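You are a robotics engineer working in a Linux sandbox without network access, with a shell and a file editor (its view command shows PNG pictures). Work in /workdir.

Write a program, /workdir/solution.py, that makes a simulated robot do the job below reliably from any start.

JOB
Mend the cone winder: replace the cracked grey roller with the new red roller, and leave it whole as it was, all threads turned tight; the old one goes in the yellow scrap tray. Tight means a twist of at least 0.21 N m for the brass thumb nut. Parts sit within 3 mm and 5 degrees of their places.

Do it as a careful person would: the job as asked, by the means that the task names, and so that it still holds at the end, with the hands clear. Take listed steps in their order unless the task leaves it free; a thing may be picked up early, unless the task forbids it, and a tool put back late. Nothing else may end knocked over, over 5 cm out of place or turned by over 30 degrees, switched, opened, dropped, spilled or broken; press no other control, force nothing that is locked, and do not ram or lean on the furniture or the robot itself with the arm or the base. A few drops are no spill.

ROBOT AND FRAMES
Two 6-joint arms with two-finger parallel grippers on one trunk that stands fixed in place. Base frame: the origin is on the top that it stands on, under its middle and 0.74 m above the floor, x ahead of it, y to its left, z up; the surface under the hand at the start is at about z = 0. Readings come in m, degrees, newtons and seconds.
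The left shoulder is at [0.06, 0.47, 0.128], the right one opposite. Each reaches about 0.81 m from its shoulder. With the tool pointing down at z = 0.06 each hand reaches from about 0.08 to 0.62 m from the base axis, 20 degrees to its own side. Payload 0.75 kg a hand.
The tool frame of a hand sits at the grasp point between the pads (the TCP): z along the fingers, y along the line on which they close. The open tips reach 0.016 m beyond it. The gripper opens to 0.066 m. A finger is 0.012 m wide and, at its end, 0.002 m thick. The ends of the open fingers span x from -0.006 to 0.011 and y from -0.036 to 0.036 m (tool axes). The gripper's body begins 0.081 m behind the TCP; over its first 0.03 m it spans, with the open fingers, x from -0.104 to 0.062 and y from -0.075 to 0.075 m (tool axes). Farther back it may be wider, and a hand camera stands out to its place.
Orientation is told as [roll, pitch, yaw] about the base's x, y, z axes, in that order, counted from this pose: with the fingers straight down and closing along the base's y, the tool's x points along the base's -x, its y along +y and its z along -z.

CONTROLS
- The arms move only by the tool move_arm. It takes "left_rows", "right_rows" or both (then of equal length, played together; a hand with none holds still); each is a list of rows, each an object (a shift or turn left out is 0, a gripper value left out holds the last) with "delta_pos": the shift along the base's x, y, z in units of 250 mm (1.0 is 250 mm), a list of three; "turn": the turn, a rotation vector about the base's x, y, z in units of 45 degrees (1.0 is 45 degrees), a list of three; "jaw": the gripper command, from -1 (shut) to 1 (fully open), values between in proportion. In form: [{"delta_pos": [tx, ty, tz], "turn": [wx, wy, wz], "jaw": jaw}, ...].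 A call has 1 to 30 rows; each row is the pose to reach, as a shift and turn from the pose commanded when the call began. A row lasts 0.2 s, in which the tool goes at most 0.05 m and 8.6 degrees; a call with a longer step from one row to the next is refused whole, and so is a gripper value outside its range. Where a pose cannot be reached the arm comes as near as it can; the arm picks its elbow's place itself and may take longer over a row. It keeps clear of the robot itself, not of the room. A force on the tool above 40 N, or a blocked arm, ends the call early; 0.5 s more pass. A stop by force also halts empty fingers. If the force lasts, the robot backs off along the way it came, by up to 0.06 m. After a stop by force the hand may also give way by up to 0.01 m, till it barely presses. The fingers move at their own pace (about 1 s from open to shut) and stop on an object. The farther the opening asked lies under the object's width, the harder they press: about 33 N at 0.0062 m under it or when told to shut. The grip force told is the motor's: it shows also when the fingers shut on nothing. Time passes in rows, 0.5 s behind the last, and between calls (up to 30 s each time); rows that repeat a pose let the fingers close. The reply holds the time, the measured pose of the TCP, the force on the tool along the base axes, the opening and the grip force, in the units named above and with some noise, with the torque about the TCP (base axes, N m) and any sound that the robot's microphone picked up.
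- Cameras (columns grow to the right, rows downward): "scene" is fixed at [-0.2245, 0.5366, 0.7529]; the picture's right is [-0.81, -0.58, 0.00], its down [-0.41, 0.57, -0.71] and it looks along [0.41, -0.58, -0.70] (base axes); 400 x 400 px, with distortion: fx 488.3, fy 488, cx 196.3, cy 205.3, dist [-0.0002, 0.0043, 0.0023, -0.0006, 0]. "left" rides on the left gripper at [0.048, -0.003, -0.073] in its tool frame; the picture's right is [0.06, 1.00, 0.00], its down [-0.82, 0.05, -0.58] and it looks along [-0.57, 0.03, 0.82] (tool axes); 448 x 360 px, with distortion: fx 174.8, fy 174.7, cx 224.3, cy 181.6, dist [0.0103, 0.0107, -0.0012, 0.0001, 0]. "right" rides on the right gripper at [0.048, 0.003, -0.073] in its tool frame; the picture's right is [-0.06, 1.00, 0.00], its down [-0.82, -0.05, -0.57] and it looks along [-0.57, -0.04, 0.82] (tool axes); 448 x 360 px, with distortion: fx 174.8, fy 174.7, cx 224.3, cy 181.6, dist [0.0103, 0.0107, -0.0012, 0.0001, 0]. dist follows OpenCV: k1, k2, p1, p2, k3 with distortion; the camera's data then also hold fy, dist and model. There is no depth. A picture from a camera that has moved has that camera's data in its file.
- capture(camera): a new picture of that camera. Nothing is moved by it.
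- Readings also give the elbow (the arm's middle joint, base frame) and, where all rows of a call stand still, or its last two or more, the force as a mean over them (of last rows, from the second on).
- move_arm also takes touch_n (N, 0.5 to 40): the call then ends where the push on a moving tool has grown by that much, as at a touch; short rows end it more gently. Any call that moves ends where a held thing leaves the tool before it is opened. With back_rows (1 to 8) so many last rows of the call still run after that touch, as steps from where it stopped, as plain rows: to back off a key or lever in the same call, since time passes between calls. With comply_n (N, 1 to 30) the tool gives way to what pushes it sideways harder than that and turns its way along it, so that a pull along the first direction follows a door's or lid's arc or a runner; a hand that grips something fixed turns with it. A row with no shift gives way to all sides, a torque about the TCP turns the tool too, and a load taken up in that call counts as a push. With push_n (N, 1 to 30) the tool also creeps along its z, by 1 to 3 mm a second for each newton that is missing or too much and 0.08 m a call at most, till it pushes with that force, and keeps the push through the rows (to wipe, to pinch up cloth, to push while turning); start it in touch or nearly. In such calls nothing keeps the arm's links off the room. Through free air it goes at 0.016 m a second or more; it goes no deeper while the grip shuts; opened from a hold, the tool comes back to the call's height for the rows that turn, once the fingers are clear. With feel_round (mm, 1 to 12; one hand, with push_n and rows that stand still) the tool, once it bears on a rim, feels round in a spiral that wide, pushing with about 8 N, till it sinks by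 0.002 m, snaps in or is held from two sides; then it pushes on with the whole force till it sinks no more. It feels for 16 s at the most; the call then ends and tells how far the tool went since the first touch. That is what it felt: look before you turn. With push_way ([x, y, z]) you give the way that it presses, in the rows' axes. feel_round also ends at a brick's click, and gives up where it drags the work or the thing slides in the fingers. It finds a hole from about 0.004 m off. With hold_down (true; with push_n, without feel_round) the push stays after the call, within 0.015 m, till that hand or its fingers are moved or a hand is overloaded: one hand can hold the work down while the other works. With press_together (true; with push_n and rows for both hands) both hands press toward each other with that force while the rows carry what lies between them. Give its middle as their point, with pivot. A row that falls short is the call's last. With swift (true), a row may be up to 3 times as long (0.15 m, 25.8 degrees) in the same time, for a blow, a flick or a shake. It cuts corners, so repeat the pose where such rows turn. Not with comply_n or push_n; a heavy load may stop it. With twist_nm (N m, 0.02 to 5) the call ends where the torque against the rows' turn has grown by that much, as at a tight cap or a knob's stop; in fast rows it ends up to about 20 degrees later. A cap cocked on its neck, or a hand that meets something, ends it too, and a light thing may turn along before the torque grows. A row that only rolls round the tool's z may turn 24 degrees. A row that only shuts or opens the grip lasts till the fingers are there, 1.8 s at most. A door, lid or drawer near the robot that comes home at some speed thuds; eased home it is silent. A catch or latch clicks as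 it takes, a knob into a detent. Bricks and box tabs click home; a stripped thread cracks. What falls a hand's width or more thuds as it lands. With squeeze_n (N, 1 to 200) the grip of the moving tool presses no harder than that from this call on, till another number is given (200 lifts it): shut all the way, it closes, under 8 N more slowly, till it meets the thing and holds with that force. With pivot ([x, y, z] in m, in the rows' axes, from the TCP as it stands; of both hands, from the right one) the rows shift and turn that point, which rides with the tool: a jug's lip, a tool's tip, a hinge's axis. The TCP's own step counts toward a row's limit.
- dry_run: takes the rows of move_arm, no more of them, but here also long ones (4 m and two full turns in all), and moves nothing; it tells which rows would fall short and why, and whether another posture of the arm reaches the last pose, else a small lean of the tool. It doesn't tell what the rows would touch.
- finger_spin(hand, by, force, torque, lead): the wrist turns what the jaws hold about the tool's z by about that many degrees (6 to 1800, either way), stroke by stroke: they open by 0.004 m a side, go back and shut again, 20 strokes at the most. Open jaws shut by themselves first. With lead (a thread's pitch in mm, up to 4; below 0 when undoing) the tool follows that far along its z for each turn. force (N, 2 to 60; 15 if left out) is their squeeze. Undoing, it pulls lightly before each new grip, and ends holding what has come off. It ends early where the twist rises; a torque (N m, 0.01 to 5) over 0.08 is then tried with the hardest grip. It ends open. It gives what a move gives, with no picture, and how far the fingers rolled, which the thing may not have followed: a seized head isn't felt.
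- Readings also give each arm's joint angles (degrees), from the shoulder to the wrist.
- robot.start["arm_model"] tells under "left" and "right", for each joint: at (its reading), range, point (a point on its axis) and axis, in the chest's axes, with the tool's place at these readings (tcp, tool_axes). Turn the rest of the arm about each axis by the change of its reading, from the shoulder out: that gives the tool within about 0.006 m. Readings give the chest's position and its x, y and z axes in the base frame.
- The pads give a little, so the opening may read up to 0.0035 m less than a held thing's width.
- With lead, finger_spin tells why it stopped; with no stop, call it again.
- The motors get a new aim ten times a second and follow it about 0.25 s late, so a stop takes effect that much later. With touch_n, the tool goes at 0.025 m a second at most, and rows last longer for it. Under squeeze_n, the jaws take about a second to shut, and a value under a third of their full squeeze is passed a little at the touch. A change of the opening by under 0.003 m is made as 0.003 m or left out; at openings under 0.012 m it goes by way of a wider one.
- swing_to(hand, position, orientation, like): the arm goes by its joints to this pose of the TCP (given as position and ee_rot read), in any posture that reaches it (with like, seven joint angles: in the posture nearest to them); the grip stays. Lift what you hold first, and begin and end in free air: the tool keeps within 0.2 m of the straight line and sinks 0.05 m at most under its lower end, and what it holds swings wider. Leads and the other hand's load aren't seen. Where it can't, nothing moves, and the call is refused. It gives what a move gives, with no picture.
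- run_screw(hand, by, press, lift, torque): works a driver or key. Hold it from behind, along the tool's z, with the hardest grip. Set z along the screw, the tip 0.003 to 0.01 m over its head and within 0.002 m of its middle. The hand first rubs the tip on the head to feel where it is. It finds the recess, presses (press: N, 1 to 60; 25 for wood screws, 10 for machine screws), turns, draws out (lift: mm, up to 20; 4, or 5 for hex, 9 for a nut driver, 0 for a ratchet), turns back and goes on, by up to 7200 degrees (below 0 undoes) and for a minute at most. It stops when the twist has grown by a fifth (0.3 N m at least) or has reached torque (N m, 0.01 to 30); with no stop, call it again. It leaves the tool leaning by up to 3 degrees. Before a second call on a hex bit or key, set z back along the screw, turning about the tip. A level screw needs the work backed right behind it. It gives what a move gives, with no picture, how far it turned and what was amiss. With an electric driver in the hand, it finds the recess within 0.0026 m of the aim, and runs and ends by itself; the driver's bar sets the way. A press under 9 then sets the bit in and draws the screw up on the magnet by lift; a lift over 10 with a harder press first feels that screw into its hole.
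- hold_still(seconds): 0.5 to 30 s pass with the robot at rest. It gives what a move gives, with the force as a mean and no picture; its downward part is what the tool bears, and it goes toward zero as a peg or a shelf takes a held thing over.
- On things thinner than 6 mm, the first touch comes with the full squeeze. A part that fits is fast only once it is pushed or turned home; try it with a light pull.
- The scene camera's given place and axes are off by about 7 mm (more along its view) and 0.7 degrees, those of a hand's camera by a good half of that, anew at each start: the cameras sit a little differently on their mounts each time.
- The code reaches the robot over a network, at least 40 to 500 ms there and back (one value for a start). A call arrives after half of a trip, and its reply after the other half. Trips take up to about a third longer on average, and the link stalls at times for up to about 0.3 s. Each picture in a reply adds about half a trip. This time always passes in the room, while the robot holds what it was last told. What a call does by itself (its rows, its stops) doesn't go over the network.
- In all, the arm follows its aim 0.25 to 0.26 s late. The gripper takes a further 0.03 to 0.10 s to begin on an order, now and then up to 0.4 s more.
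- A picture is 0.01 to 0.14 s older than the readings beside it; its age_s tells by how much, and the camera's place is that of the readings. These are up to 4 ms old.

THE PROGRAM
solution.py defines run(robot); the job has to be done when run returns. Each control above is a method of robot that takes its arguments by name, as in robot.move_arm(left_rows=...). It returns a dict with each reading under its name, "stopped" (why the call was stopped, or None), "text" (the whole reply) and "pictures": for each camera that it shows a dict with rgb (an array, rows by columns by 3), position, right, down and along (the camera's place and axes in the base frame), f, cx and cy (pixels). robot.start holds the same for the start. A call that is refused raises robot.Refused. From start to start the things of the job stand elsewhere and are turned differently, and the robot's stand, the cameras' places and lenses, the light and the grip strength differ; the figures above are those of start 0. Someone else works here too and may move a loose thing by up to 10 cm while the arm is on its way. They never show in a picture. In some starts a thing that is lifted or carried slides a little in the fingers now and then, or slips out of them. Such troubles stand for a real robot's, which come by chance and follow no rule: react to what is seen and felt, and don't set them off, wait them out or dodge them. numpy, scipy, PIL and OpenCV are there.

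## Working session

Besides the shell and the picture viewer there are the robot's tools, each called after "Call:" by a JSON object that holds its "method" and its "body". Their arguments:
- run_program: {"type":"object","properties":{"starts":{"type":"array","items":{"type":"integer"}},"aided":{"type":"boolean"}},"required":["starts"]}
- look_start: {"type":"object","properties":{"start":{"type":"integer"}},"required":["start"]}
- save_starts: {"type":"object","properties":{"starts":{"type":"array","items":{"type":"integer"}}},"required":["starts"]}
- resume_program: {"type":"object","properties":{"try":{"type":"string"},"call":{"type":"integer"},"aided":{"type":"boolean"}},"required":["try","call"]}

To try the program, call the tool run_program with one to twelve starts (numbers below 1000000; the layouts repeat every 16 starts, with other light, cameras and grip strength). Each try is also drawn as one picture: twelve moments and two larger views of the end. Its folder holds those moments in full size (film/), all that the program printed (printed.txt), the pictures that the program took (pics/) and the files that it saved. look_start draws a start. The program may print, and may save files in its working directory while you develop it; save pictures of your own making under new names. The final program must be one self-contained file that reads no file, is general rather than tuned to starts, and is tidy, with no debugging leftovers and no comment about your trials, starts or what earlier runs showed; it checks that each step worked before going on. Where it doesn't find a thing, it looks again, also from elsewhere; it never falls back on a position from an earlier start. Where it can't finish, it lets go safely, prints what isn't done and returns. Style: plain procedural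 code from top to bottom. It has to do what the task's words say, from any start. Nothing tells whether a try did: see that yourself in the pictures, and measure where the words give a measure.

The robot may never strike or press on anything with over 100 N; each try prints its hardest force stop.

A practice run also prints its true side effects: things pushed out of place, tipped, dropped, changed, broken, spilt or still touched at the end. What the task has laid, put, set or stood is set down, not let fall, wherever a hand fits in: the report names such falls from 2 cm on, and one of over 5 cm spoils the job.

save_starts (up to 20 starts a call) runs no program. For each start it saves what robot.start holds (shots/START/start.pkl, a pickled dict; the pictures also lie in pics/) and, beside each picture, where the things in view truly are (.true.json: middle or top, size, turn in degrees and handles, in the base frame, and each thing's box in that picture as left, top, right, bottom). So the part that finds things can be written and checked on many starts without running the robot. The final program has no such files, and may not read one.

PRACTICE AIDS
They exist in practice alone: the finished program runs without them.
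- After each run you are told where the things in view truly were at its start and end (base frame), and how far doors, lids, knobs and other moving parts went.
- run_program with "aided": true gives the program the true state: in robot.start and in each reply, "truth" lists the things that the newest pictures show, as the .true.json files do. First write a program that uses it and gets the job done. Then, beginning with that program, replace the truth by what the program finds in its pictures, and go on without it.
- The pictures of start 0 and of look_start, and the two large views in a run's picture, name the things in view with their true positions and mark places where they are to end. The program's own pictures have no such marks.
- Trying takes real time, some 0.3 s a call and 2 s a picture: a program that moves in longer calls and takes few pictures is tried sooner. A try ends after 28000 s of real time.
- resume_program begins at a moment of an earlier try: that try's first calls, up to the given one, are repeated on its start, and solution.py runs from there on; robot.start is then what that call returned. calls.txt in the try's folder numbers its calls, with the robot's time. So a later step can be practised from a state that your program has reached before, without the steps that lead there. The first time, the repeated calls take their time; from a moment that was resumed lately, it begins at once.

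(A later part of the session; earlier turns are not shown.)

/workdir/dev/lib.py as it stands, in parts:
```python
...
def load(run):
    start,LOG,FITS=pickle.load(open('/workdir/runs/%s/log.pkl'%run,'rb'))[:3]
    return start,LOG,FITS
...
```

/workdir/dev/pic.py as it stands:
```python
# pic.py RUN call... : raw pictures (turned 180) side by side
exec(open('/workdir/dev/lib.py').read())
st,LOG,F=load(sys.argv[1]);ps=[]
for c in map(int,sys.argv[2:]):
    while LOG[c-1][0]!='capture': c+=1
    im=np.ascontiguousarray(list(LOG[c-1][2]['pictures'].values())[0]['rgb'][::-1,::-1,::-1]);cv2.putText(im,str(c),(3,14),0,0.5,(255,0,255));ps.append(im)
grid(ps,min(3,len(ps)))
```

```bash
cd /workdir; cat src/a_geom.py src/b_arm.py
```

```text
"""Mend the cone winder: swap the cracked grey roller for the new red one."""
from itertools import product
from types import SimpleNamespace

import cv2
import numpy as np
from scipy import ndimage
from scipy.spatial.transform import Rotation

MM = 1e-3
DEG = np.pi / 180


# ---------------------------------------------------------------- poses

def frame(rot=None, pos=(0, 0, 0)):
    pose = np.eye(4)
    if rot is not None:
        pose[:3, :3] = rot
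    pose[:3, 3] = pos
    return pose


def turn(vector):
    return cv2.Rodrigues(np.array(vector, float))[0]


def shift(x, y, z):
    return frame(pos=(x, y, z))


def twist(six):
    return frame(turn(six[3:]), six[:3])


def flat(x, y, yaw=0.0, z=0.0):
    """The pose of a thing that stands upright."""
    return frame(turn([0, 0, yaw]), (x, y, z))


def down(yaw, lean=0.0):
    """The pose of a tool that points down, its tips leaning away from its camera."""
    return frame(turn([0, 0, yaw]) @ turn([0, -lean, 0]) @ np.diag([-1.0, 1.0, -1.0]))


def inverse(pose):
    return frame(pose[:3, :3].T, -pose[:3, :3].T @ pose[:3, 3])


def apply(pose, points):
    return np.asarray(points) @ pose[:3, :3].T + pose[:3, 3]


def gap(a, b):
    """The shift and the turn from pose a to pose b, in their common axes."""
    return np.r_[b[:3, 3] - a[:3, 3], Rotation.from_matrix(b[:3, :3] @ a[:3, :3].T).as_rotvec()]


def moved(pose, six):
    return frame(turn(six[3:]) @ pose[:3, :3], pose[:3, 3] + six[:3])


def raised(pose, height):
    return shift(0, 0, height) @ pose


def yaw_of(pose):
    return np.arctan2(-pose[0, 1], pose[1, 1])


def wrap(angle, period=2 * np.pi):
    return (angle + period / 2) % period - period / 2


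def squared_up(axes):
    u, _, vt = np.linalg.svd(np.array(axes, float).T)
    return u @ vt


def solve(residuals, start, sigma, mean=None, soft=None, rounds=4):
    """Robust Gauss-Newton with a Gaussian prior; gives the values and their information matrix."""
    x = np.array(start, float)
    sigma = np.asarray(sigma, float)
    mean = np.zeros(len(x)) if mean is None else mean
    for _ in range(rounds):
        r = residuals(x)
        jac = np.array([(residuals(x + 1e-6 * e) - r) / 1e-6 for e in np.eye(len(x))]).T
        step = np.zeros(len(x))
        for _ in range(3):
            weight = np.ones(len(r)) if soft is None else 1 / (1 + ((r + jac @ step) / soft) ** 2)
            info = jac.T @ (jac * weight[:, None])
            step = -np.linalg.solve(info + np.diag(sigma ** -2), jac.T @ (weight * r) + (x - mean) / sigma ** 2)
        x += step
    return x, info


# ---------------------------------------------------------------- arms

JOINTS = [0, 1, 3, 4, 5, 6]                                     # the third reading is no joint
RUB = np.array([0.27, 0.7, 2.1, 0.08, 0.37, 0.05])              # each joint's friction, in N m
LOAD_RUB = np.array([0, 0.29, 0, 0, 0, 0])                      # and how much more per N m of weight
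TRAIL = np.array([0.5, 0.39, 0.145, 0.8, 0.33, 3.0]) * DEG      # how far it trails its command per N m of that
SAG = np.array([0, 0.14, 0.07, 0, 0, 0]) * DEG                  # per N m of weight, seen by the motors
LEAST = np.array([0, 0.5, 0.2, 0, 0, 0]) * DEG                  # the heavy joints make no smaller steps
FELT = [1, 2, 4]                                                # the joints whose friction shows in the readings
OPEN = 0.066

# An arm's calibration: camera mount (6), joint zeros (6), unread flex per N m (6).
CAL_MEAN = np.r_[np.zeros(12), np.array([0, 0.05, 0.05, 0.3, 0.3, 0]) * DEG]
CAL_SIGMA = np.r_[[4 * MM] * 3, [0.4 * DEG] * 3, [2.5 * DEG] * 6,
                  np.array([0.001, 0.04, 0.04, 0.4, 0.4, 0.001]) * DEG]


def read_pose(reply, name):
    rot = Rotation.from_euler("xyz", reply[name + "_ee_rot"], degrees=True).as_matrix()
    return frame(rot, reply[name + "_position"]) @ down(0)


def camera_pose(picture):
    return frame(squared_up([picture["right"], picture["down"], picture["along"]]), picture["position"])


def make_arm(robot, name):
    start = robot.start
    model = start["arm_model"][name]
    chest = frame(squared_up(start["chest axes"]), start["chest position"])
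    axes = np.array(model["axis"])[JOINTS] @ chest[:3, :3].T
    arm = SimpleNamespace(
        robot=robot, name=name, zero=np.array(model["at"])[JOINTS] * DEG,
        axes=axes / np.linalg.norm(axes, axis=1)[:, None], points=apply(chest, np.array(model["point"])[JOINTS]),
        home=chest @ frame(squared_up(model["tool_axes"]), model["tcp"]),
        mount=inverse(read_pose(start, name)) @ camera_pose(start["pictures"][name]),
        cal=CAL_MEAN.copy(), play=np.zeros(6), jaw=1.0, held=None, grip=None, tied=False, winder=None)
    take_reply(arm, start)
    arm.aim = aim_for(arm, arm.q, arm.play)
    return arm


def forward(arm, q):
    """The tool's pose, the Jacobian and the joints' places at these joint angles."""
    pose, axes, points = np.eye(4), [], []
    for axis, point, angle in zip(arm.axes, arm.points, q - arm.zero):
        axes.append(pose[:3, :3] @ axis)
        points.append(apply(pose, point))
        rot = turn(axis * angle)
        pose = pose @ frame(rot, point - rot @ point)
    pose = pose @ arm.home
    axes, points = np.array(axes), np.array(points)
    return pose, np.vstack([np.cross(axes, pose[:3, 3] - points).T, axes.T]), points


def backward(arm, pose, q):
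    """Joint angles near q that reach the pose, or come as near as they can."""
    for _ in range(25):
        now, jac, _ = forward(arm, q)
        miss = gap(now, pose)
        if np.abs(miss).max() < 2e-5:
            break
        step = np.linalg.solve(jac.T @ jac + 1e-6 * np.eye(6), jac.T @ miss)
        q = q + step * min(1, 0.3 / np.abs(step).max())
    return q


def weight_torque(arm, q):
    pose, jac, points = forward(arm, q)
    masses = [(2, 0.8, (points[1] + points[2]) / 2), (4, 0.9, (points[2] + points[4]) / 2),
              (6, 0.9, apply(pose, [0, 0, -0.12]))]
    torque = np.zeros(6)
    for count, mass, centre in masses:
        lever = np.cross(centre - points[:count], [0, 0, -9.81 * mass])
        torque[:count] += (jac[3:, :count].T * lever).sum(1)
    return torque


def bend(cal, torque):
    """How far the true joint angles lie from the motors' readings."""
    return cal[6:12] + cal[12:18] * torque


def true_pose(arm, q):
    return forward(arm, q + bend(arm.cal, weight_torque(arm, q)))[0]


def true_mount(arm, cal):
    return moved(arm.mount, cal[:6])


def take_reply(arm, reply):
    name = arm.name
    arm.reply = reply
    arm.q = backward(arm, read_pose(reply, name), np.array(reply[name + "_joint angles"])[JOINTS] * DEG)
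    arm.pose = true_pose(arm, arm.q)
    arm.width = reply[name + "_gripper_width"]
    _, jac, points = forward(arm, arm.q)
    levers = np.cross(jac[3:].T, points[4] - points)
    arm.effort = (0.1 * weight_torque(arm, arm.q) - levers @ reply[name + "_contact_force"]
                  - jac[3:].T @ reply[name + "_ft_torque"])


def friction(arm, q):
    return RUB + LOAD_RUB * np.abs(weight_torque(arm, q))


def support(arm):
    """The upward force on the tool that the friction of shoulder and elbow doesn't explain."""
    rub = friction(arm, arm.q)
    forces = -(arm.effort - np.clip(arm.effort, -rub, rub))[1:3] / forward(arm, arm.q)[1][2, 1:3]
    return forces[np.abs(forces).argmax()]


def aim_for(arm, q, play):
    return q + play - SAG * weight_torque(arm, q)


def joints_for(arm, pose, q):
    """The readings near q at which the tool truly has this pose."""
    offset = bend(arm.cal, weight_torque(arm, q))
    return backward(arm, pose, q + offset) - offset


def rows_for(arm, aims):
    origin = forward(arm, arm.aim)[0]
    steps = [gap(origin, forward(arm, aim)[0]) for aim in aims]
    return {arm.name + "_rows": [{"delta_pos": list(step[:3] / 0.25), "turn": list(step[3:] / (45 * DEG)),
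                                  "jaw": arm.jaw} for step in steps]}


def reaches(arm, *poses):
    """Whether the arm gets through these poses with its elbow bent and without meeting the robot itself."""
    path = np.array([joints_for(arm, pose, arm.q) for pose in poses])
    return path[:, 2].min() > 45 * DEG and "short" not in arm.robot.dry_run(**rows_for(arm, path))["text"]


def send(arm, path, plays, **options):
    """Runs a path of joint angles, each commanded that far ahead of its joint as plays tell."""
    offset = arm.aim - aim_for(arm, arm.q, arm.play)
    aims = [aim_for(arm, q, play) + offset for q, play in zip(path, plays)]
    take_reply(arm, arm.robot.move_arm(**rows_for(arm, aims), **options))
    stopped = bool(arm.reply["stopped"])
    arm.aim, arm.play = aims[-1], path[-1] + plays[-1] - arm.q
    if stopped:
        arm.play = SAG * weight_torque(arm, arm.q)
        arm.aim = arm.q
    if not arm.tied:
        band = TRAIL * friction(arm, arm.q)
        arm.play = np.clip(arm.play, -band, band)
        arm.play[FELT] = np.clip(TRAIL * arm.effort, -2 * band, 2 * band)[FELT]
        arm.aim = arm.aim + (1 if stopped else 0.2) * (aim_for(arm, arm.q, arm.play) - arm.aim)
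    return not stopped


def follow(arm, poses, **options):
    """Runs through these true poses, leading each joint by its friction."""
    path, plays = [], []
    q, play = arm.q, arm.play
    for pose in poses:
        ahead = joints_for(arm, pose, q)
        band = TRAIL * friction(arm, ahead)
        play = np.clip(play + 12 * (ahead - q), -band, band)
        q = ahead
        path.append(q)
        plays.append(play)
    return send(arm, path, plays, **options)


def travel(arm, goals, pace):
    """Goes through these poses, starting and ending each call gently; pace is the longest row."""
    poses = [arm.pose, *goals]
    ways = np.array([gap(a, b) for a, b in zip(poses, goals)])
    ends = np.r_[0, np.linalg.norm(ways.reshape(-1, 2, 3) / [[pace], [6 * DEG]], axis=2).max(1).cumsum()]
    calls = int(ends[-1] / 18) + 1
    t = np.linspace(0, 1, int(1.5 * ends[-1] / calls) + 5)[1:]
    for call in range(calls):
        marks = np.interp((call + t * t * (3 - 2 * t)) * ends[-1] / calls, ends, range(len(ends)))
        legs = np.minimum(marks.astype(int), len(ways) - 1)
        if not follow(arm, [moved(poses[k], ways[k] * (mark - k)) for k, mark in zip(legs, marks)]):
            return False
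    return True


def miss_at(pose, goal, point):
    """The shift and turn left from pose to goal, at a point that rides with the tool."""
    return gap(pose @ shift(*point), goal @ shift(*point))


def step_to(arm, q, pace=2 * MM, **options):
    """A short move by the joints; one that isn't to move is left slack."""
    step, band = q - arm.q, TRAIL * friction(arm, q)
    band[1:3] += np.clip(np.sign(step) * arm.play - band, 0, [0, 1.6 * DEG, 0.6 * DEG, 0, 0, 0])[1:3]
    play = np.clip(10 * step, -band, band)
    way = gap(forward(arm, arm.q + arm.play)[0], forward(arm, q + play)[0])
    count = int(np.clip(max(np.linalg.norm(way[:3]) / pace, np.linalg.norm(way[3:]) / (7.5 * DEG)) + 1, 2, 28))
    parts = np.r_[1:count + 1, count, count] / count
    return send(arm, [arm.q + step * u for u in parts],
                [arm.play + (play - arm.play) * min(1, 2 * u) for u in parts], **options)


def nudge(arm, goal, point=(0, 0, 0), rise=None, **options):
    """Brings the point over its goal and rises by so much, if it can be without the heavy joints."""
    goal = raised(goal, 0 if rise is None else rise - miss_at(arm.pose, goal, point)[2])
    for resting in ([], [1], [1, 2])[2 if rise == 0 else 0:]:
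        q, free = arm.q.copy(), np.setdiff1d(range(6), resting)
        weight = 1 / np.array([0.1 * MM, 0.1 * MM, 0.1 * MM if 2 in free else 1, 0.4 * DEG, 0.4 * DEG, 0.1 * DEG])
        for _ in range(4):
            pose, jac = true_pose(arm, q), forward(arm, q)[1]
            jac[:3] += np.cross(jac[3:].T, pose[:3, :3] @ point).T
            miss = miss_at(pose, goal, point)
            q[free] += np.linalg.lstsq(jac[:, free] * weight[:, None], miss * weight, rcond=None)[0]
        heaviest = len(resting) + 1
        if abs(q - arm.q)[heaviest] >= LEAST[heaviest] or abs(rise or 0) > 5 * MM:
            break
    return step_to(arm, q, **options)


def settle(arm, goal, point=(0, 0, 0), within=0.4 * MM, height=1.5 * MM, tries=8):
    """Brings the point that rides with the tool onto its place at a nearby goal; False if something is in the way."""
    for left in range(tries, 0, -1):
        miss = miss_at(arm.pose, goal, point)
        coarse = (abs(miss[2]) > height or np.hypot(*miss[3:5]) > 1 * DEG) and left > 2
        if not coarse and np.hypot(*miss[:2]) < within and abs(miss[5]) < 0.6 * DEG:
            break
        if not nudge(arm, goal, point, None if coarse else 0):
            return False
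    return np.linalg.norm(miss_at(arm.pose, goal, point)[:3]) < height + 3 * MM


def slide(arm, goal, point=(0, 0, 0), stride=8 * MM, force=4):
    """Goes straight up or down to the goal, keeping the point on its upright line; False if it is held back."""
    way = np.sign(miss_at(arm.pose, goal, point)[2])
    for _ in range(int(3 * abs(miss_at(arm.pose, goal, point)[2]) / stride) + 5):
        left = way * miss_at(arm.pose, goal, point)[2]
        if left < 1.2 * MM:
            return True
        if not nudge(arm, goal, point, way * left / np.ceil(left / stride)) or -way * support(arm) > force:
            return False
    return way * miss_at(arm.pose, goal, point)[2] < 3 * MM


def dip(arm, depth):
    """Lowers the tool a little by the shoulder alone, which keeps it best on its line."""
    q = arm.q.copy()
    q[1] -= depth / forward(arm, q)[1][2, 1]
    return step_to(arm, q)


def set_jaw(arm, width, **options):
    arm.jaw = float(np.clip(2 * width / OPEN - 1, -1, 1))
    take_reply(arm, arm.robot.move_arm(**{arm.name + "_rows": [{"jaw": arm.jaw}]}, **options))


def capture(arm):
    """A picture from the hand's camera, with the arm's state at that moment."""
    picture = arm.robot.capture(camera=arm.name)["pictures"][arm.name]
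    q = backward(arm, camera_pose(picture) @ inverse(arm.mount), arm.q)
    view = SimpleNamespace(picture=picture, image=picture["rgb"].astype(np.float32), q=q,
                           torque=weight_torque(arm, q), width=arm.width)
    aim_view(arm, view)
    return view


def aim_view(arm, view):
    view.tool = forward(arm, view.q + bend(arm.cal, view.torque))[0]
    view.camera = view.tool @ true_mount(arm, arm.cal)
```

```bash
cd /workdir; cat src/d_model.py; python3 dev/pic.py 062_start45 169 167 179
```

```text
# ---------------------------------------------------------------- shapes, in mm
# The winder's frame lies on the table under the roller's pin, its x toward the yarn guide, its y along the bar.

ANY = "any"
BLUE = (0.0, -1.0, 1.0)
WARM = (0.7, 0.0, -0.7)
RED = (0.7, -0.7, 0.0)
YELLOW = (0.4, 0.3, -0.7)
DARK = (-0.3, -0.3, -0.3)


def body(low, high, tone=None, edges="tbs", reach=99, hides=True):
    """A convex body between two rings of corners; one without a tone only hides what lies behind it."""
    return SimpleNamespace(low=low * MM, high=high * MM, tone=tone, edges=edges, reach=reach, hides=hides)


def cone(x, y, r0, z0, r1, z1, *args, **kwargs):
    angle = np.arange(36) * 10 * DEG
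    rings = [np.c_[x + r * np.cos(angle), y + r * np.sin(angle), z + 0 * angle] for r, z in ((r0, z0), (r1, z1))]
    return body(*rings, *args, **kwargs)


def rim(x, y, r, z, tone, reach=99):
    return cone(x, y, r, z - 0.02, r, z, tone, "tb", reach, False)


def slab(x0, x1, y0, y1, z0, z1, round_by, *args, **kwargs):
    r = round_by
    corners = []
    for k, centre in enumerate([(x1 - r, y1 - r), (x0 + r, y1 - r), (x0 + r, y0 + r), (x1 - r, y0 + r)]):
        angle = (k + np.linspace(0, 1, 7 if r > 3 else 2)) * np.pi / 2
        corners.append(centre + r * np.c_[np.cos(angle), np.sin(angle)])
    corners = np.vstack(corners)
    return body(*[np.c_[corners, np.full(len(corners), z)] for z in (z0, z1)], *args, **kwargs)


def placed(bodies, pose, reach=99):
    """The bodies at this pose; their edges count only once a fit is within reach pixels."""
    return [SimpleNamespace(**{**vars(b), "low": apply(pose, b.low), "high": apply(pose, b.high),
                               "reach": min(b.reach, reach)}) for b in bodies]


def roller_shape(tone):
    return [rim(0, 0, 4.35, 48, DARK, 5), rim(0, 0, 8, 48, ANY, 5), cone(0, 0, 8, 16, 8, 48, ANY, "s", 3),
            cone(0, 0, 20, 0, 20, 16, tone)]


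CORE = [rim(0, 0, 4.55, 85, DARK, 5), rim(0, 0, 11.55, 85, ANY), cone(0, 0, 23, 0, 13.2, 83, ANY, "sb")]
NUT = [rim(0, 0, 3.35, 15, DARK, 3), rim(0, 0, 13.75, 15, ANY), cone(0, 0, 13.75, 3.5, 13.75, 15, ANY, "b", 2)]
UPTURNED_NUT = [NUT[0], cone(0, 0, 8, 11.5, 8, 15, DARK, "b", 3)] + placed(NUT[1:], shift(0, 0, -3.5 * MM))
ROLLER_SIDE = [cone(0, 0, 20, 0, 20, 16, ANY), cone(0, 0, 8, 16, 8, 48, ANY, "ts")]
BAR = [rim(0, 0, 8.8, 8, ANY, 3), rim(47, 0, 3.8, 8, ANY, 2), rim(-47, 0, 3.8, 8, ANY, 2),
       slab(-60.7, 60.7, -12.75, 12.75, 0.2, 7.9, 0.2, ANY)]
TRAY = [slab(-67, 67, -67, 67, 2, 25, 12, YELLOW)]
TRAY_INSIDE = [slab(-55, 55, -55, 55, 14, 15, 8)]
GUIDE = [slab(69, 73, 11, 33, 82, 103, 1), cone(71, 22, 2, 19, 2, 85), cone(71, 22, 6, 14, 6, 19)]
BASE = [cone(0, 47, 9, 14, 8, 40), cone(0, -47, 9, 14, 8, 40), cone(-110, 0, 7, 32, 7, 68),
        cone(-73, 0, 52, 28.4, 52, 31.5, WARM), slab(16.35, 76.3, -42.05, -28.05, 13.98, 14, 0.1, WARM, hides=False),
        slab(-137, 81.7, -64.25, 64.25, 3.9, 13.05, 15.6, BLUE)]

# A finger's gripping face: x of its two long edges at the tip, how they spread behind it, and the tip's z.
FINGER = SimpleNamespace(far=-2.5 * MM, near=8.2 * MM, spread=0.303, tip=17.5 * MM, back=0.7 * MM, taper=0.06)


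ROUND, BOTH_WAYS, ONE_WAY = 0.0, np.pi, 2 * np.pi  # the turn after which a thing looks the same again


def form(shape, hold, width, period=ROUND, aside=2.5):
    """A part as it rests: the height at which the pads take it, how far off the wrist's axis, and the opening."""
    return SimpleNamespace(shape=shape, hold=hold * MM, width=width * MM, period=period, aside=aside * MM)


def lying(shape, tilt, at, width, period=ONE_WAY):
    """The form of a part that has fallen toward x and is taken this far up its axis."""
    tilted = placed(shape, frame(turn([0, tilt * DEG, 0])) @ shift(0, 0, -at * MM))
    height = -corners_of(*tilted)[:, 2].min()
    return form(placed(tilted, shift(0, 0, height)), height / MM + 3, width, period)


FORMS = {
    "core": form(CORE, 54, 34.7),
    "far nut": form(NUT, 14.5, 26.4, aside=0),
    "near nut": form(NUT, 14.5, 26.4, aside=0),
    "bar": form(BAR, 10.5, 25.2, BOTH_WAYS),
    "grey roller": form(roller_shape(ANY), 38, 15.0),
    "red roller": form(roller_shape(RED), 38, 15.0),
    "lying core": lying([cone(0, 0, 23, 0, 13, 85, ANY)], 96.7, 45, 36.5),
    "upturned nut": form(UPTURNED_NUT, 13, 26.4),
    "nut on its rim": lying([cone(0, 0, 13.5, 0, 13.5, 11.5, ANY)], 90, 5.75, 26.4, BOTH_WAYS),
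    "roller on its rim": lying(ROLLER_SIDE, 90, 10, 39),
    "lying roller": lying(ROLLER_SIDE, 110.6, 10, 39),
}


def part(seat, tips, hue, falls):
    return SimpleNamespace(seat=seat, tips=np.array(tips) * MM, hue=hue, falls=falls)


PIN_TOP, STUD_TOP = 101, 58
FALLEN_NUT, FALLEN_ROLLER = ["upturned nut", "nut on its rim"], ["roller on its rim", "lying roller"]

# Each part: its foot's place on the winder (turned as the hand comes), the heights of the tips that it has to pass on
# its way down, its hue, and the forms that it may have after a fall.
PARTS = {
    "core": part(flat(0, 0, 180 * DEG, 0.056), [PIN_TOP, 66], (0.05, 0.08), ["lying core"]),
    "far nut": part(flat(0, 0.047, 90 * DEG, 0.048), [STUD_TOP], (0.31, 1.0), FALLEN_NUT),
    "near nut": part(flat(0, -0.047, 90 * DEG, 0.048), [STUD_TOP], (0.31, 1.0), FALLEN_NUT),
    "bar": part(flat(0, 0, 90 * DEG, 0.040), [66, STUD_TOP, 48], (0.05, 0.06), []),
    "grey roller": part(flat(0, 0, 180 * DEG, 0.018), [PIN_TOP], (0.08, 0.12), FALLEN_ROLLER),
    "red roller": part(flat(0, 0, 180 * DEG, 0.018), [PIN_TOP], (1.0, 0.25), FALLEN_ROLLER),
}
PAD = (0, 0, 0.008)  # the middle of the pads' grip, in the tool's frame


def grip_on(name, lean=0.0):
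    """The pose in the tool's frame in which a form is taken."""
    return inverse(shift(0, 0, FORMS[name].hold) @ down(0, lean) @ shift(-FORMS[name].aside, 0, -PAD[2]))


def winder_bodies(fitted, before=None, reach=0):
    """The winder with parts at these lifts over their seats, front to back; with before, only what hides that part."""
    roller = any("roller" in name for name in fitted)
    posts = [cone(0, y, 3, 48 if "bar" in fitted else 40, 3, STUD_TOP) for y in (47, -47)]
    pin = [cone(0, 0, 4, 66, 4, PIN_TOP), cone(0, 0, 8, 48, 8, 66)] if roller else [cone(0, 0, 4, 18, 4, PIN_TOP)]
    bodies = list(GUIDE)
    for name, each in PARTS.items():
        bodies += {"far nut": pin, "bar": posts}.get(name, [])
        if name == before:
            return bodies
        if name in fitted:
            bodies += placed(FORMS[name].shape, raised(each.seat, fitted[name]), reach)
    return bodies + BASE


def finger_hulls(width):
    def section(side, z, x0, x1, thick):
        return [[x, side * (width / 2 + y * MM), z * MM] for x in (x0 * MM, x1 * MM) for y in (0, thick)]

    hulls = []
    for side in (-1, 1):
        hulls.append(np.array(section(side, 17.5, -2.5, 9, 3) + section(side, -50, -23, 30, 33)))
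        hulls.append(np.array(section(side, -45, -21, 36, 36) + section(side, -66, -42, 36, 36)))
    return hulls


def finger_edges(width):
    """Points on the edges of both gripping faces, and the edges' directions."""
    f = FINGER
    points, tangents = [], []
    for side in (-1, 1):
        far, near = np.linspace(3, 58, 22) * MM, np.linspace(3, 38, 16) * MM
        across = f.far + (f.near - f.far) * np.linspace(0.2, 0.8, 6)
        for x, behind, tangent in [(f.far - f.spread * far, far, [-f.spread, 0, -1]),
                                   (f.near + f.spread * near, near, [-f.spread, 0, 1]),
                                   (across, 0 * across, [-1, 0, 0])]:
            points.append(np.c_[x, side * (width / 2 + f.back + f.taper * behind), f.tip - behind])
            tangents.append(np.tile(side * np.array(tangent), (len(x), 1)))
    return np.vstack(points), np.vstack(tangents)
```

View /workdir/pics/m.png

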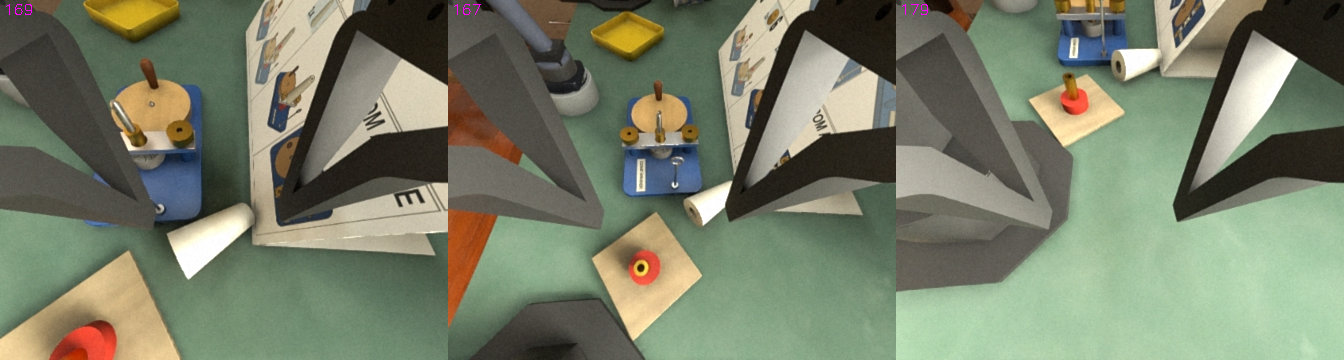

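View /workdir/runs/062_start45/film.png

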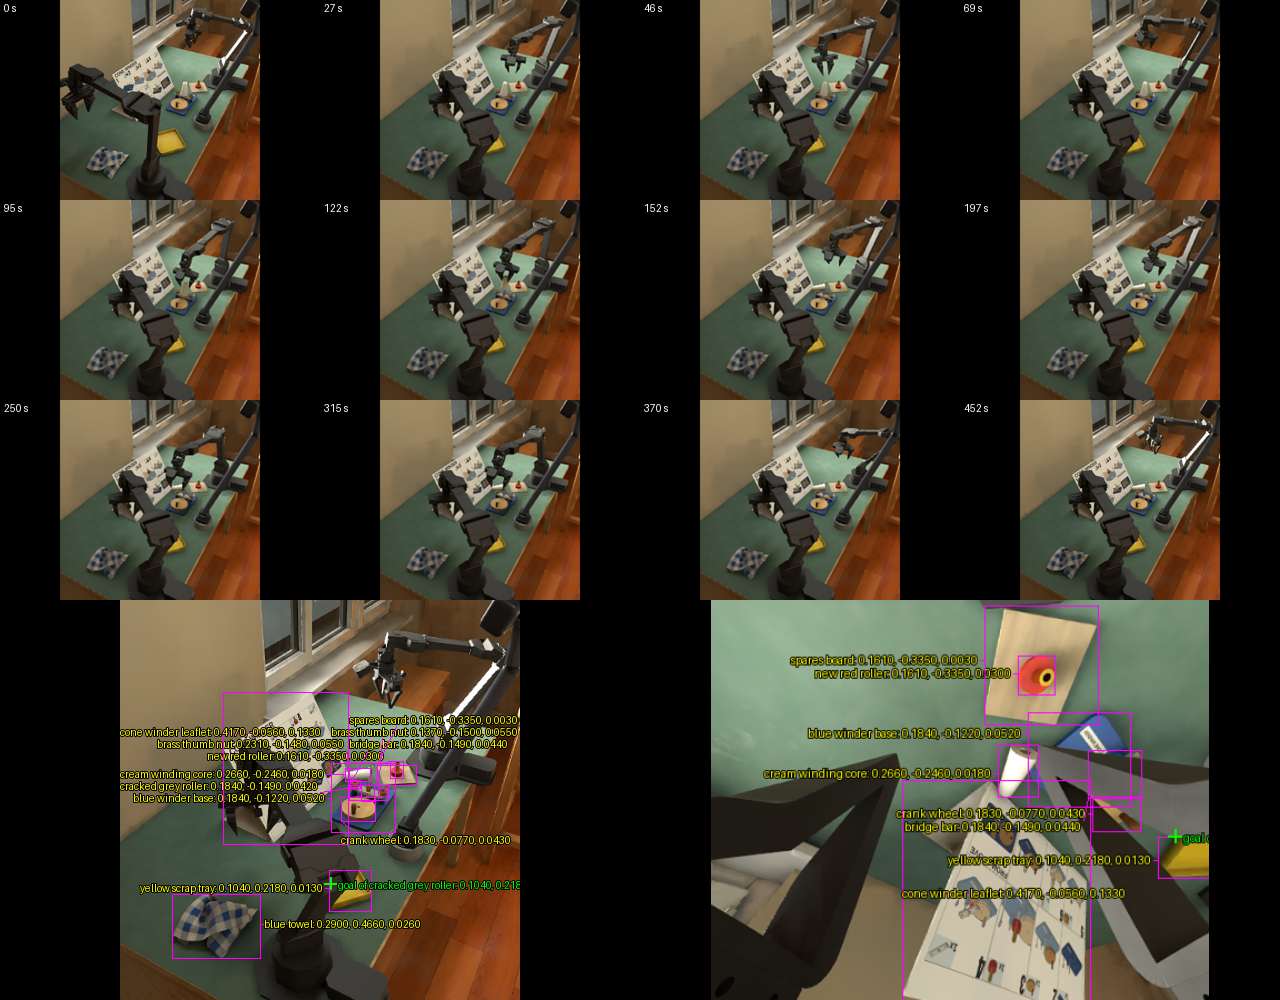

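```bash
cd /workdir; grep -n "" runs/062_start46/trace.txt | sed -n '/209 *!!/,$p' | head -70 | cut -c1-230; cat shots/13/pics/000_scene.true.json | head -c 2500
```

```text
64: 209   !! move_arm t=430.3 stopped=stopped in row 6 (right hand): the held thing left the tool; the commanded pose is now the measured one stopped in row 6 (right hand): the held thing left the tool; the commanded pose is now t
65: 209   XX go_over: the far nut slipped
66: 209 recover ['far nut']
67: 213  look f127 0.95/270 W [164.0 -96.7 0.6 | 0.2 -0.0 -97.4]
68: 215  look f128 0.95/271 W [164.3 -96.9 0.4 | 0.2 -0.0 -97.3]
69: 215  seat far nut f134 0.09/7 False
70: 215 park ['far nut']
71: 215  take_from_table ['far nut']
72: 215   locate ['far nut']
73: 215    close_in ['far nut']
74: 217     loose nut on its rim [221 -83  14] 43 f294 0.85/17; nut on its rim [221 -78   2] 45 f288 0.82/14 
75: 217     no reach
76: 220    loose nut on its rim [222 -80   2] 53 f380 0.69/9; far nut [219 -85  14] 0 f330 0.57/8 
77: 220    close_in ['far nut']
78: 222     loose nut on its rim [215 -81  14] 133 f574 0.71/12; nut on its rim [215 -79   2] 136 f568 0.71/12 
79: 222     no reach
80: 224    loose  none, best ['f657 0.68/17 [ 393 -149    2]', 'f670 0.55/11 [226 -42  31]']
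81: 226    loose nut on its rim [223 -82   2] 72 f746 0.45/14; far nut [120 166   2] 0 f693 0.42/11 
82: 226    close_in ['far nut']
83: 228     loose  none, best ['f788 0.32/31 [118 172   3]', 'f782 0.32/27 [117 171   1]']
84: 230    loose  none, best ['f872 0.93/14 [175  29  17]', 'f880 0.85/11 [226 -66  33]']
85: 232    loose  none, best ['f901 0.00/0 [ 330 -500    2]', 'f902 0.00/0 [ 110 -720    2]']
86: 232    XX locate: the far nut is not to be seen within reach
87: 232 recover ['far nut']
88: 232 park ['far nut']
89: 232  take_from_table ['far nut']
90: 232   locate ['far nut']
91: 232    close_in ['far nut']
92: 234     loose nut on its rim [220 -83  14] 42 f1090 0.84/16 
93: 234     no reach
94: 237    loose far nut [219 -85  14] 0 f1126 0.67/8; nut on its rim [221 -80   2] 53 f1176 0.69/9 
95: 237    close_in ['far nut']
96: 239     loose nut on its rim [215 -82  14] 145 f1370 0.77/10 
97: 239     no reach
98: 241    loose  none, best ['f1452 0.72/18 [ 393 -149    2]', 'f1462 0.61/11 [230 -36  14]']
99: 243    loose far nut [117 180   0] 0 f1489 0.42/11 
100: 243    close_in ['far nut']
101: 245     loose  none, best ['f1597 0.48/21 [141 179   2]', 'f1602 0.49/18 [140 173   1]']
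102: 247    loose  none, best ['f1677 0.87/13 [227 -63  33]', 'f1668 0.81/13 [175  27  16]']
103: 249    loose  none, best ['f1697 0.00/0 [ 330 -500    2]', 'f1698 0.00/0 [ 110 -720    2]']
104: 249    XX locate: the far nut is not to be seen within reach
105: 249 recover ['far nut']
106: 249 park ['far nut']
107: 249  take_from_table ['far nut']
108: 249   locate ['far nut']
109: 249    close_in ['far nut']
110: 251     loose nut on its rim [220 -83  14] 43 f1886 0.89/16; nut on its rim [214 -83  14] 143 f1887 0.77/10 
111: 251     no reach
112: 254    loose far nut [219 -86  14] 0 f1922 0.62/8; nut on its rim [221 -80   2] 53 f1972 0.62/8 
113: 254    close_in ['far nut']
114: 256     loose  none, best ['f2037 0.50/18 [234 -55   3]', 'f2121 0.49/18 [219 -85  31]']
115: 258    loose  none, best ['f2248 0.56/14 [ 389 -150    1]', 'f2251 0.59/10 [233 -26   2]']
116: 260    loose nut on its rim [120 173   2] 120 f2341 0.56/10; far nut [117 180   0] 0 f2285 0.46/12 
117: 260    close_in ['far nut']
118: 262     loose  none, best ['f2395 0.36/18 [139 172   2]', 'f2398 0.33/18 [141 172   2]']
119: 264    loose  none, best ['f2471 0.71/12 [228 -54  32]', 'f2422 0.42/18 [ 172 -314    2]']
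120: 266    loose  none, best ['f2493 0.00/0 [ 330 -500    2]', 'f2494 0.00/0 [ 110 -720    2]']
121: 266    XX locate: the far nut is not to be seen within reach
122: 266 recover ['far nut']
123: 266 park ['far nut']
124: 266  take_from_table ['far nut']
125: 266   locate ['far nut']
126: 266    close_in ['far nut']
127: 268     loose nut on its rim [220 -83  14] 43 f2682 0.89/16; nut on its rim [214 -83  15] 135 f2683 0.86/12 
128: 268     no reach
129: 271    loose nut on its rim [221 -80   2] 54 f2769 0.75/9; nut on its rim [221 -83  14] 54 f2773 0.58/7 
130: 271    close_in ['far nut']
131: 273     loose nut on its rim [215 -82  14] 136 f2962 0.75/12 
132: 273     no reach
133: 275    loose  none, best ['f3045 0.60/15 [ 390 -150    1]', 'f3053 0.61/11 [230 -34  14]']
{"time_s": 0.0, "things": [{"name": "blue winder base", "centre": [0.184, -0.122, 0.052], "size": [0.22, 0.13, 0.103], "yaw": -89.0, "tilt": 0, "foot_top_z": [0.0, 0.103], "box": [186, 241, 275, 289]}, {"name": "crank wheel", "centre": [0.183, -0.077, 0.043], "size": [0.104, 0.104, 0.05], "yaw": -89.0, "tilt": 0, "foot_top_z": [0.018, 0.068], "box": [198, 232, 231, 264]}, {"name": "new red roller", "centre": [0.161, -0.335, 0.03], "size": [0.04, 0.04, 0.048], "yaw": -55.0, "tilt": 0, "foot_top_z": [0.006, 0.054], "box": [287, 282, 306, 307]}, {"name": "bridge bar", "centre": [0.184, -0.149, 0.044], "size": [0.026, 0.122, 0.008], "yaw": -89.0, "tilt": 0, "foot_top_z": [0.04, 0.048], "box": [220, 245, 255, 267]}, {"name": "cream winding core", "centre": [0.184, -0.149, 0.099], "size": [0.046, 0.046, 0.085], "yaw": -89.0, "tilt": 0, "foot_top_z": [0.056, 0.141], "box": [230, 219, 247, 255]}, {"name": "brass thumb nut", "centre": [0.137, -0.15, 0.055], "size": [0.028, 0.028, 0.015], "yaw": -89.0, "tilt": 0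, "foot_top_z": [0.048, 0.063], "box": [222, 252, 233, 262]}, {"name": "brass thumb nut", "centre": [0.231, -0.148, 0.055], "size": [0.028, 0.028, 0.015], "yaw": -89.0, "tilt": 0, "foot_top_z": [0.048, 0.063], "box": [246, 239, 254, 248]}, {"name": "cracked grey roller", "centre": [0.184, -0.149, 0.042], "size": [0.04, 0.04, 0.048], "yaw": -89.0, "tilt": 0, "foot_top_z": [0.018, 0.066], "box": [232, 255, 245, 267]}, {"name": "scrap", "top": [0.104, 0.218, 0.004], "size": [0.134, 0.134], "yaw": -130.0}, {"name": "blue towel", "centre": [0.29, 0.466, 0.026], "corners": [[0.232, 0.539, 0.002], [0.234, 0.38, 0.009], [0.359, 0.433, 0.004], [0.362, 0.552, 0.015]], "top_z": 0.075, "own_corners": [[0.234, 0.38, 0.009], [0.267, 0.435, 0.001], [0.325, 0.55, 0.001], [0.23, 0.43, 0.014]], "lies_open": 0.16, "box": [105, 178, 146, 201]}, {"name": "spares board", "centre": [0.161, -0.335, 0.003], "size": [0.11, 0.11, 0.006], "yaw": -55.0, "tilt": 0, "foot_top_z": [0.0, 0.006], "box": [270, 285, 318, 320]}, {"name": "cone winder leaflet", "centre": [0.417, -0.056, 0.133], "size": [0.42, 0.193, 0.265], "yaw": -94.0, "tilt": 0, "foot_top_z": [0.0, 0.265], "box": [192, 135, 339, 265]}]}
```

```bash
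cd /workdir; python3 dev/pic.py 062_start46 213 217 222 224 230 234; python3 - <<'E'
import json,glob
for s in range(16):
    t=json.load(open(glob.glob(f'shots/{s}/pics/000_scene.true.json')[0]))
    d={x['name']:x for x in t['things']}
    l=d.get('cone winder leaflet'); b=d['bridge bar']; r=d.get('spares board')
    print(s, l and (l['centre'],l['size'],l['yaw']), b['centre'][:2], b['yaw'], r and r['centre'][:2], [n for n in d if n not in ('cone winder leaflet','bridge bar','spares board','blue winder base','crank wheel','new red roller','cream winding core','brass thumb nut','cracked grey roller','scrap')])
E
```

```text
0 ([0.43, -0.08, 0.133], [0.42, 0.193, 0.265], -85.0) [0.169, 0.01] -79.0 [0.213, -0.262] ['yellow scrap tray']
1 ([0.43, -0.048, 0.133], [0.42, 0.193, 0.265], -100.0) [0.136, -0.064] -95.0 [0.174, -0.286] ['yellow scrap tray']
2 ([0.434, -0.06, 0.133], [0.42, 0.193, 0.265], -84.0) [0.184, -0.096] -71.0 [0.112, -0.291] ['blue towel', 'yellow scrap tray']
3 ([0.427, 0.015, 0.133], [0.42, 0.193, 0.265], -81.0) [0.148, -0.092] -83.0 [0.142, -0.283] ['blue towel', 'yellow scrap tray']
4 ([0.438, -0.068, 0.133], [0.42, 0.193, 0.265], -99.0) [0.178, -0.024] -93.0 [0.122, -0.272] ['yellow scrap tray']
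5 ([0.416, -0.078, 0.133], [0.42, 0.193, 0.265], -78.0) [0.165, -0.025] -75.0 [0.165, -0.223] ['yellow scrap tray']
6 ([0.373, -0.115, 0.133], [0.42, 0.193, 0.265], -87.0) [0.149, -0.112] -82.0 [0.038, -0.288] ['blue towel']
7 ([0.435, -0.155, 0.133], [0.42, 0.193, 0.265], -97.0) [0.16, -0.141] -109.0 [0.204, -0.368] ['blue towel', 'yellow scrap tray']
8 ([0.418, -0.001, 0.133], [0.42, 0.193, 0.265], -92.0) [0.165, -0.02] -92.0 [0.114, -0.26] ['yellow scrap tray']
9 ([0.43, -0.029, 0.133], [0.42, 0.193, 0.265], -104.0) [0.19, 0.008] -85.0 [0.108, -0.241] ['yellow scrap tray', 'blue towel']
10 ([0.434, -0.035, 0.133], [0.42, 0.193, 0.265], -93.0) [0.166, 0.009] -116.0 [0.105, -0.246] ['yellow scrap tray']
11 ([0.434, -0.015, 0.133], [0.42, 0.193, 0.265], -88.0) [0.177, -0.041] -73.0 [0.159, -0.259] ['yellow scrap tray']
12 ([0.439, -0.065, 0.133], [0.42, 0.193, 0.265], -91.0) [0.159, -0.017] -122.0 [0.123, -0.224] ['yellow scrap tray']
13 ([0.417, -0.056, 0.133], [0.42, 0.193, 0.265], -94.0) [0.184, -0.149] -89.0 [0.161, -0.335] ['blue towel']
14 ([0.422, 0.007, 0.133], [0.42, 0.193, 0.265], -80.0) [0.177, -0.102] -99.0 [0.18, -0.326] ['blue towel', 'yellow scrap tray']
15 ([0.417, -0.103, 0.133], [0.42, 0.193, 0.265], -92.0) [0.182, -0.131] -96.0 [0.219, -0.371] ['blue towel', 'yellow scrap tray']
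```

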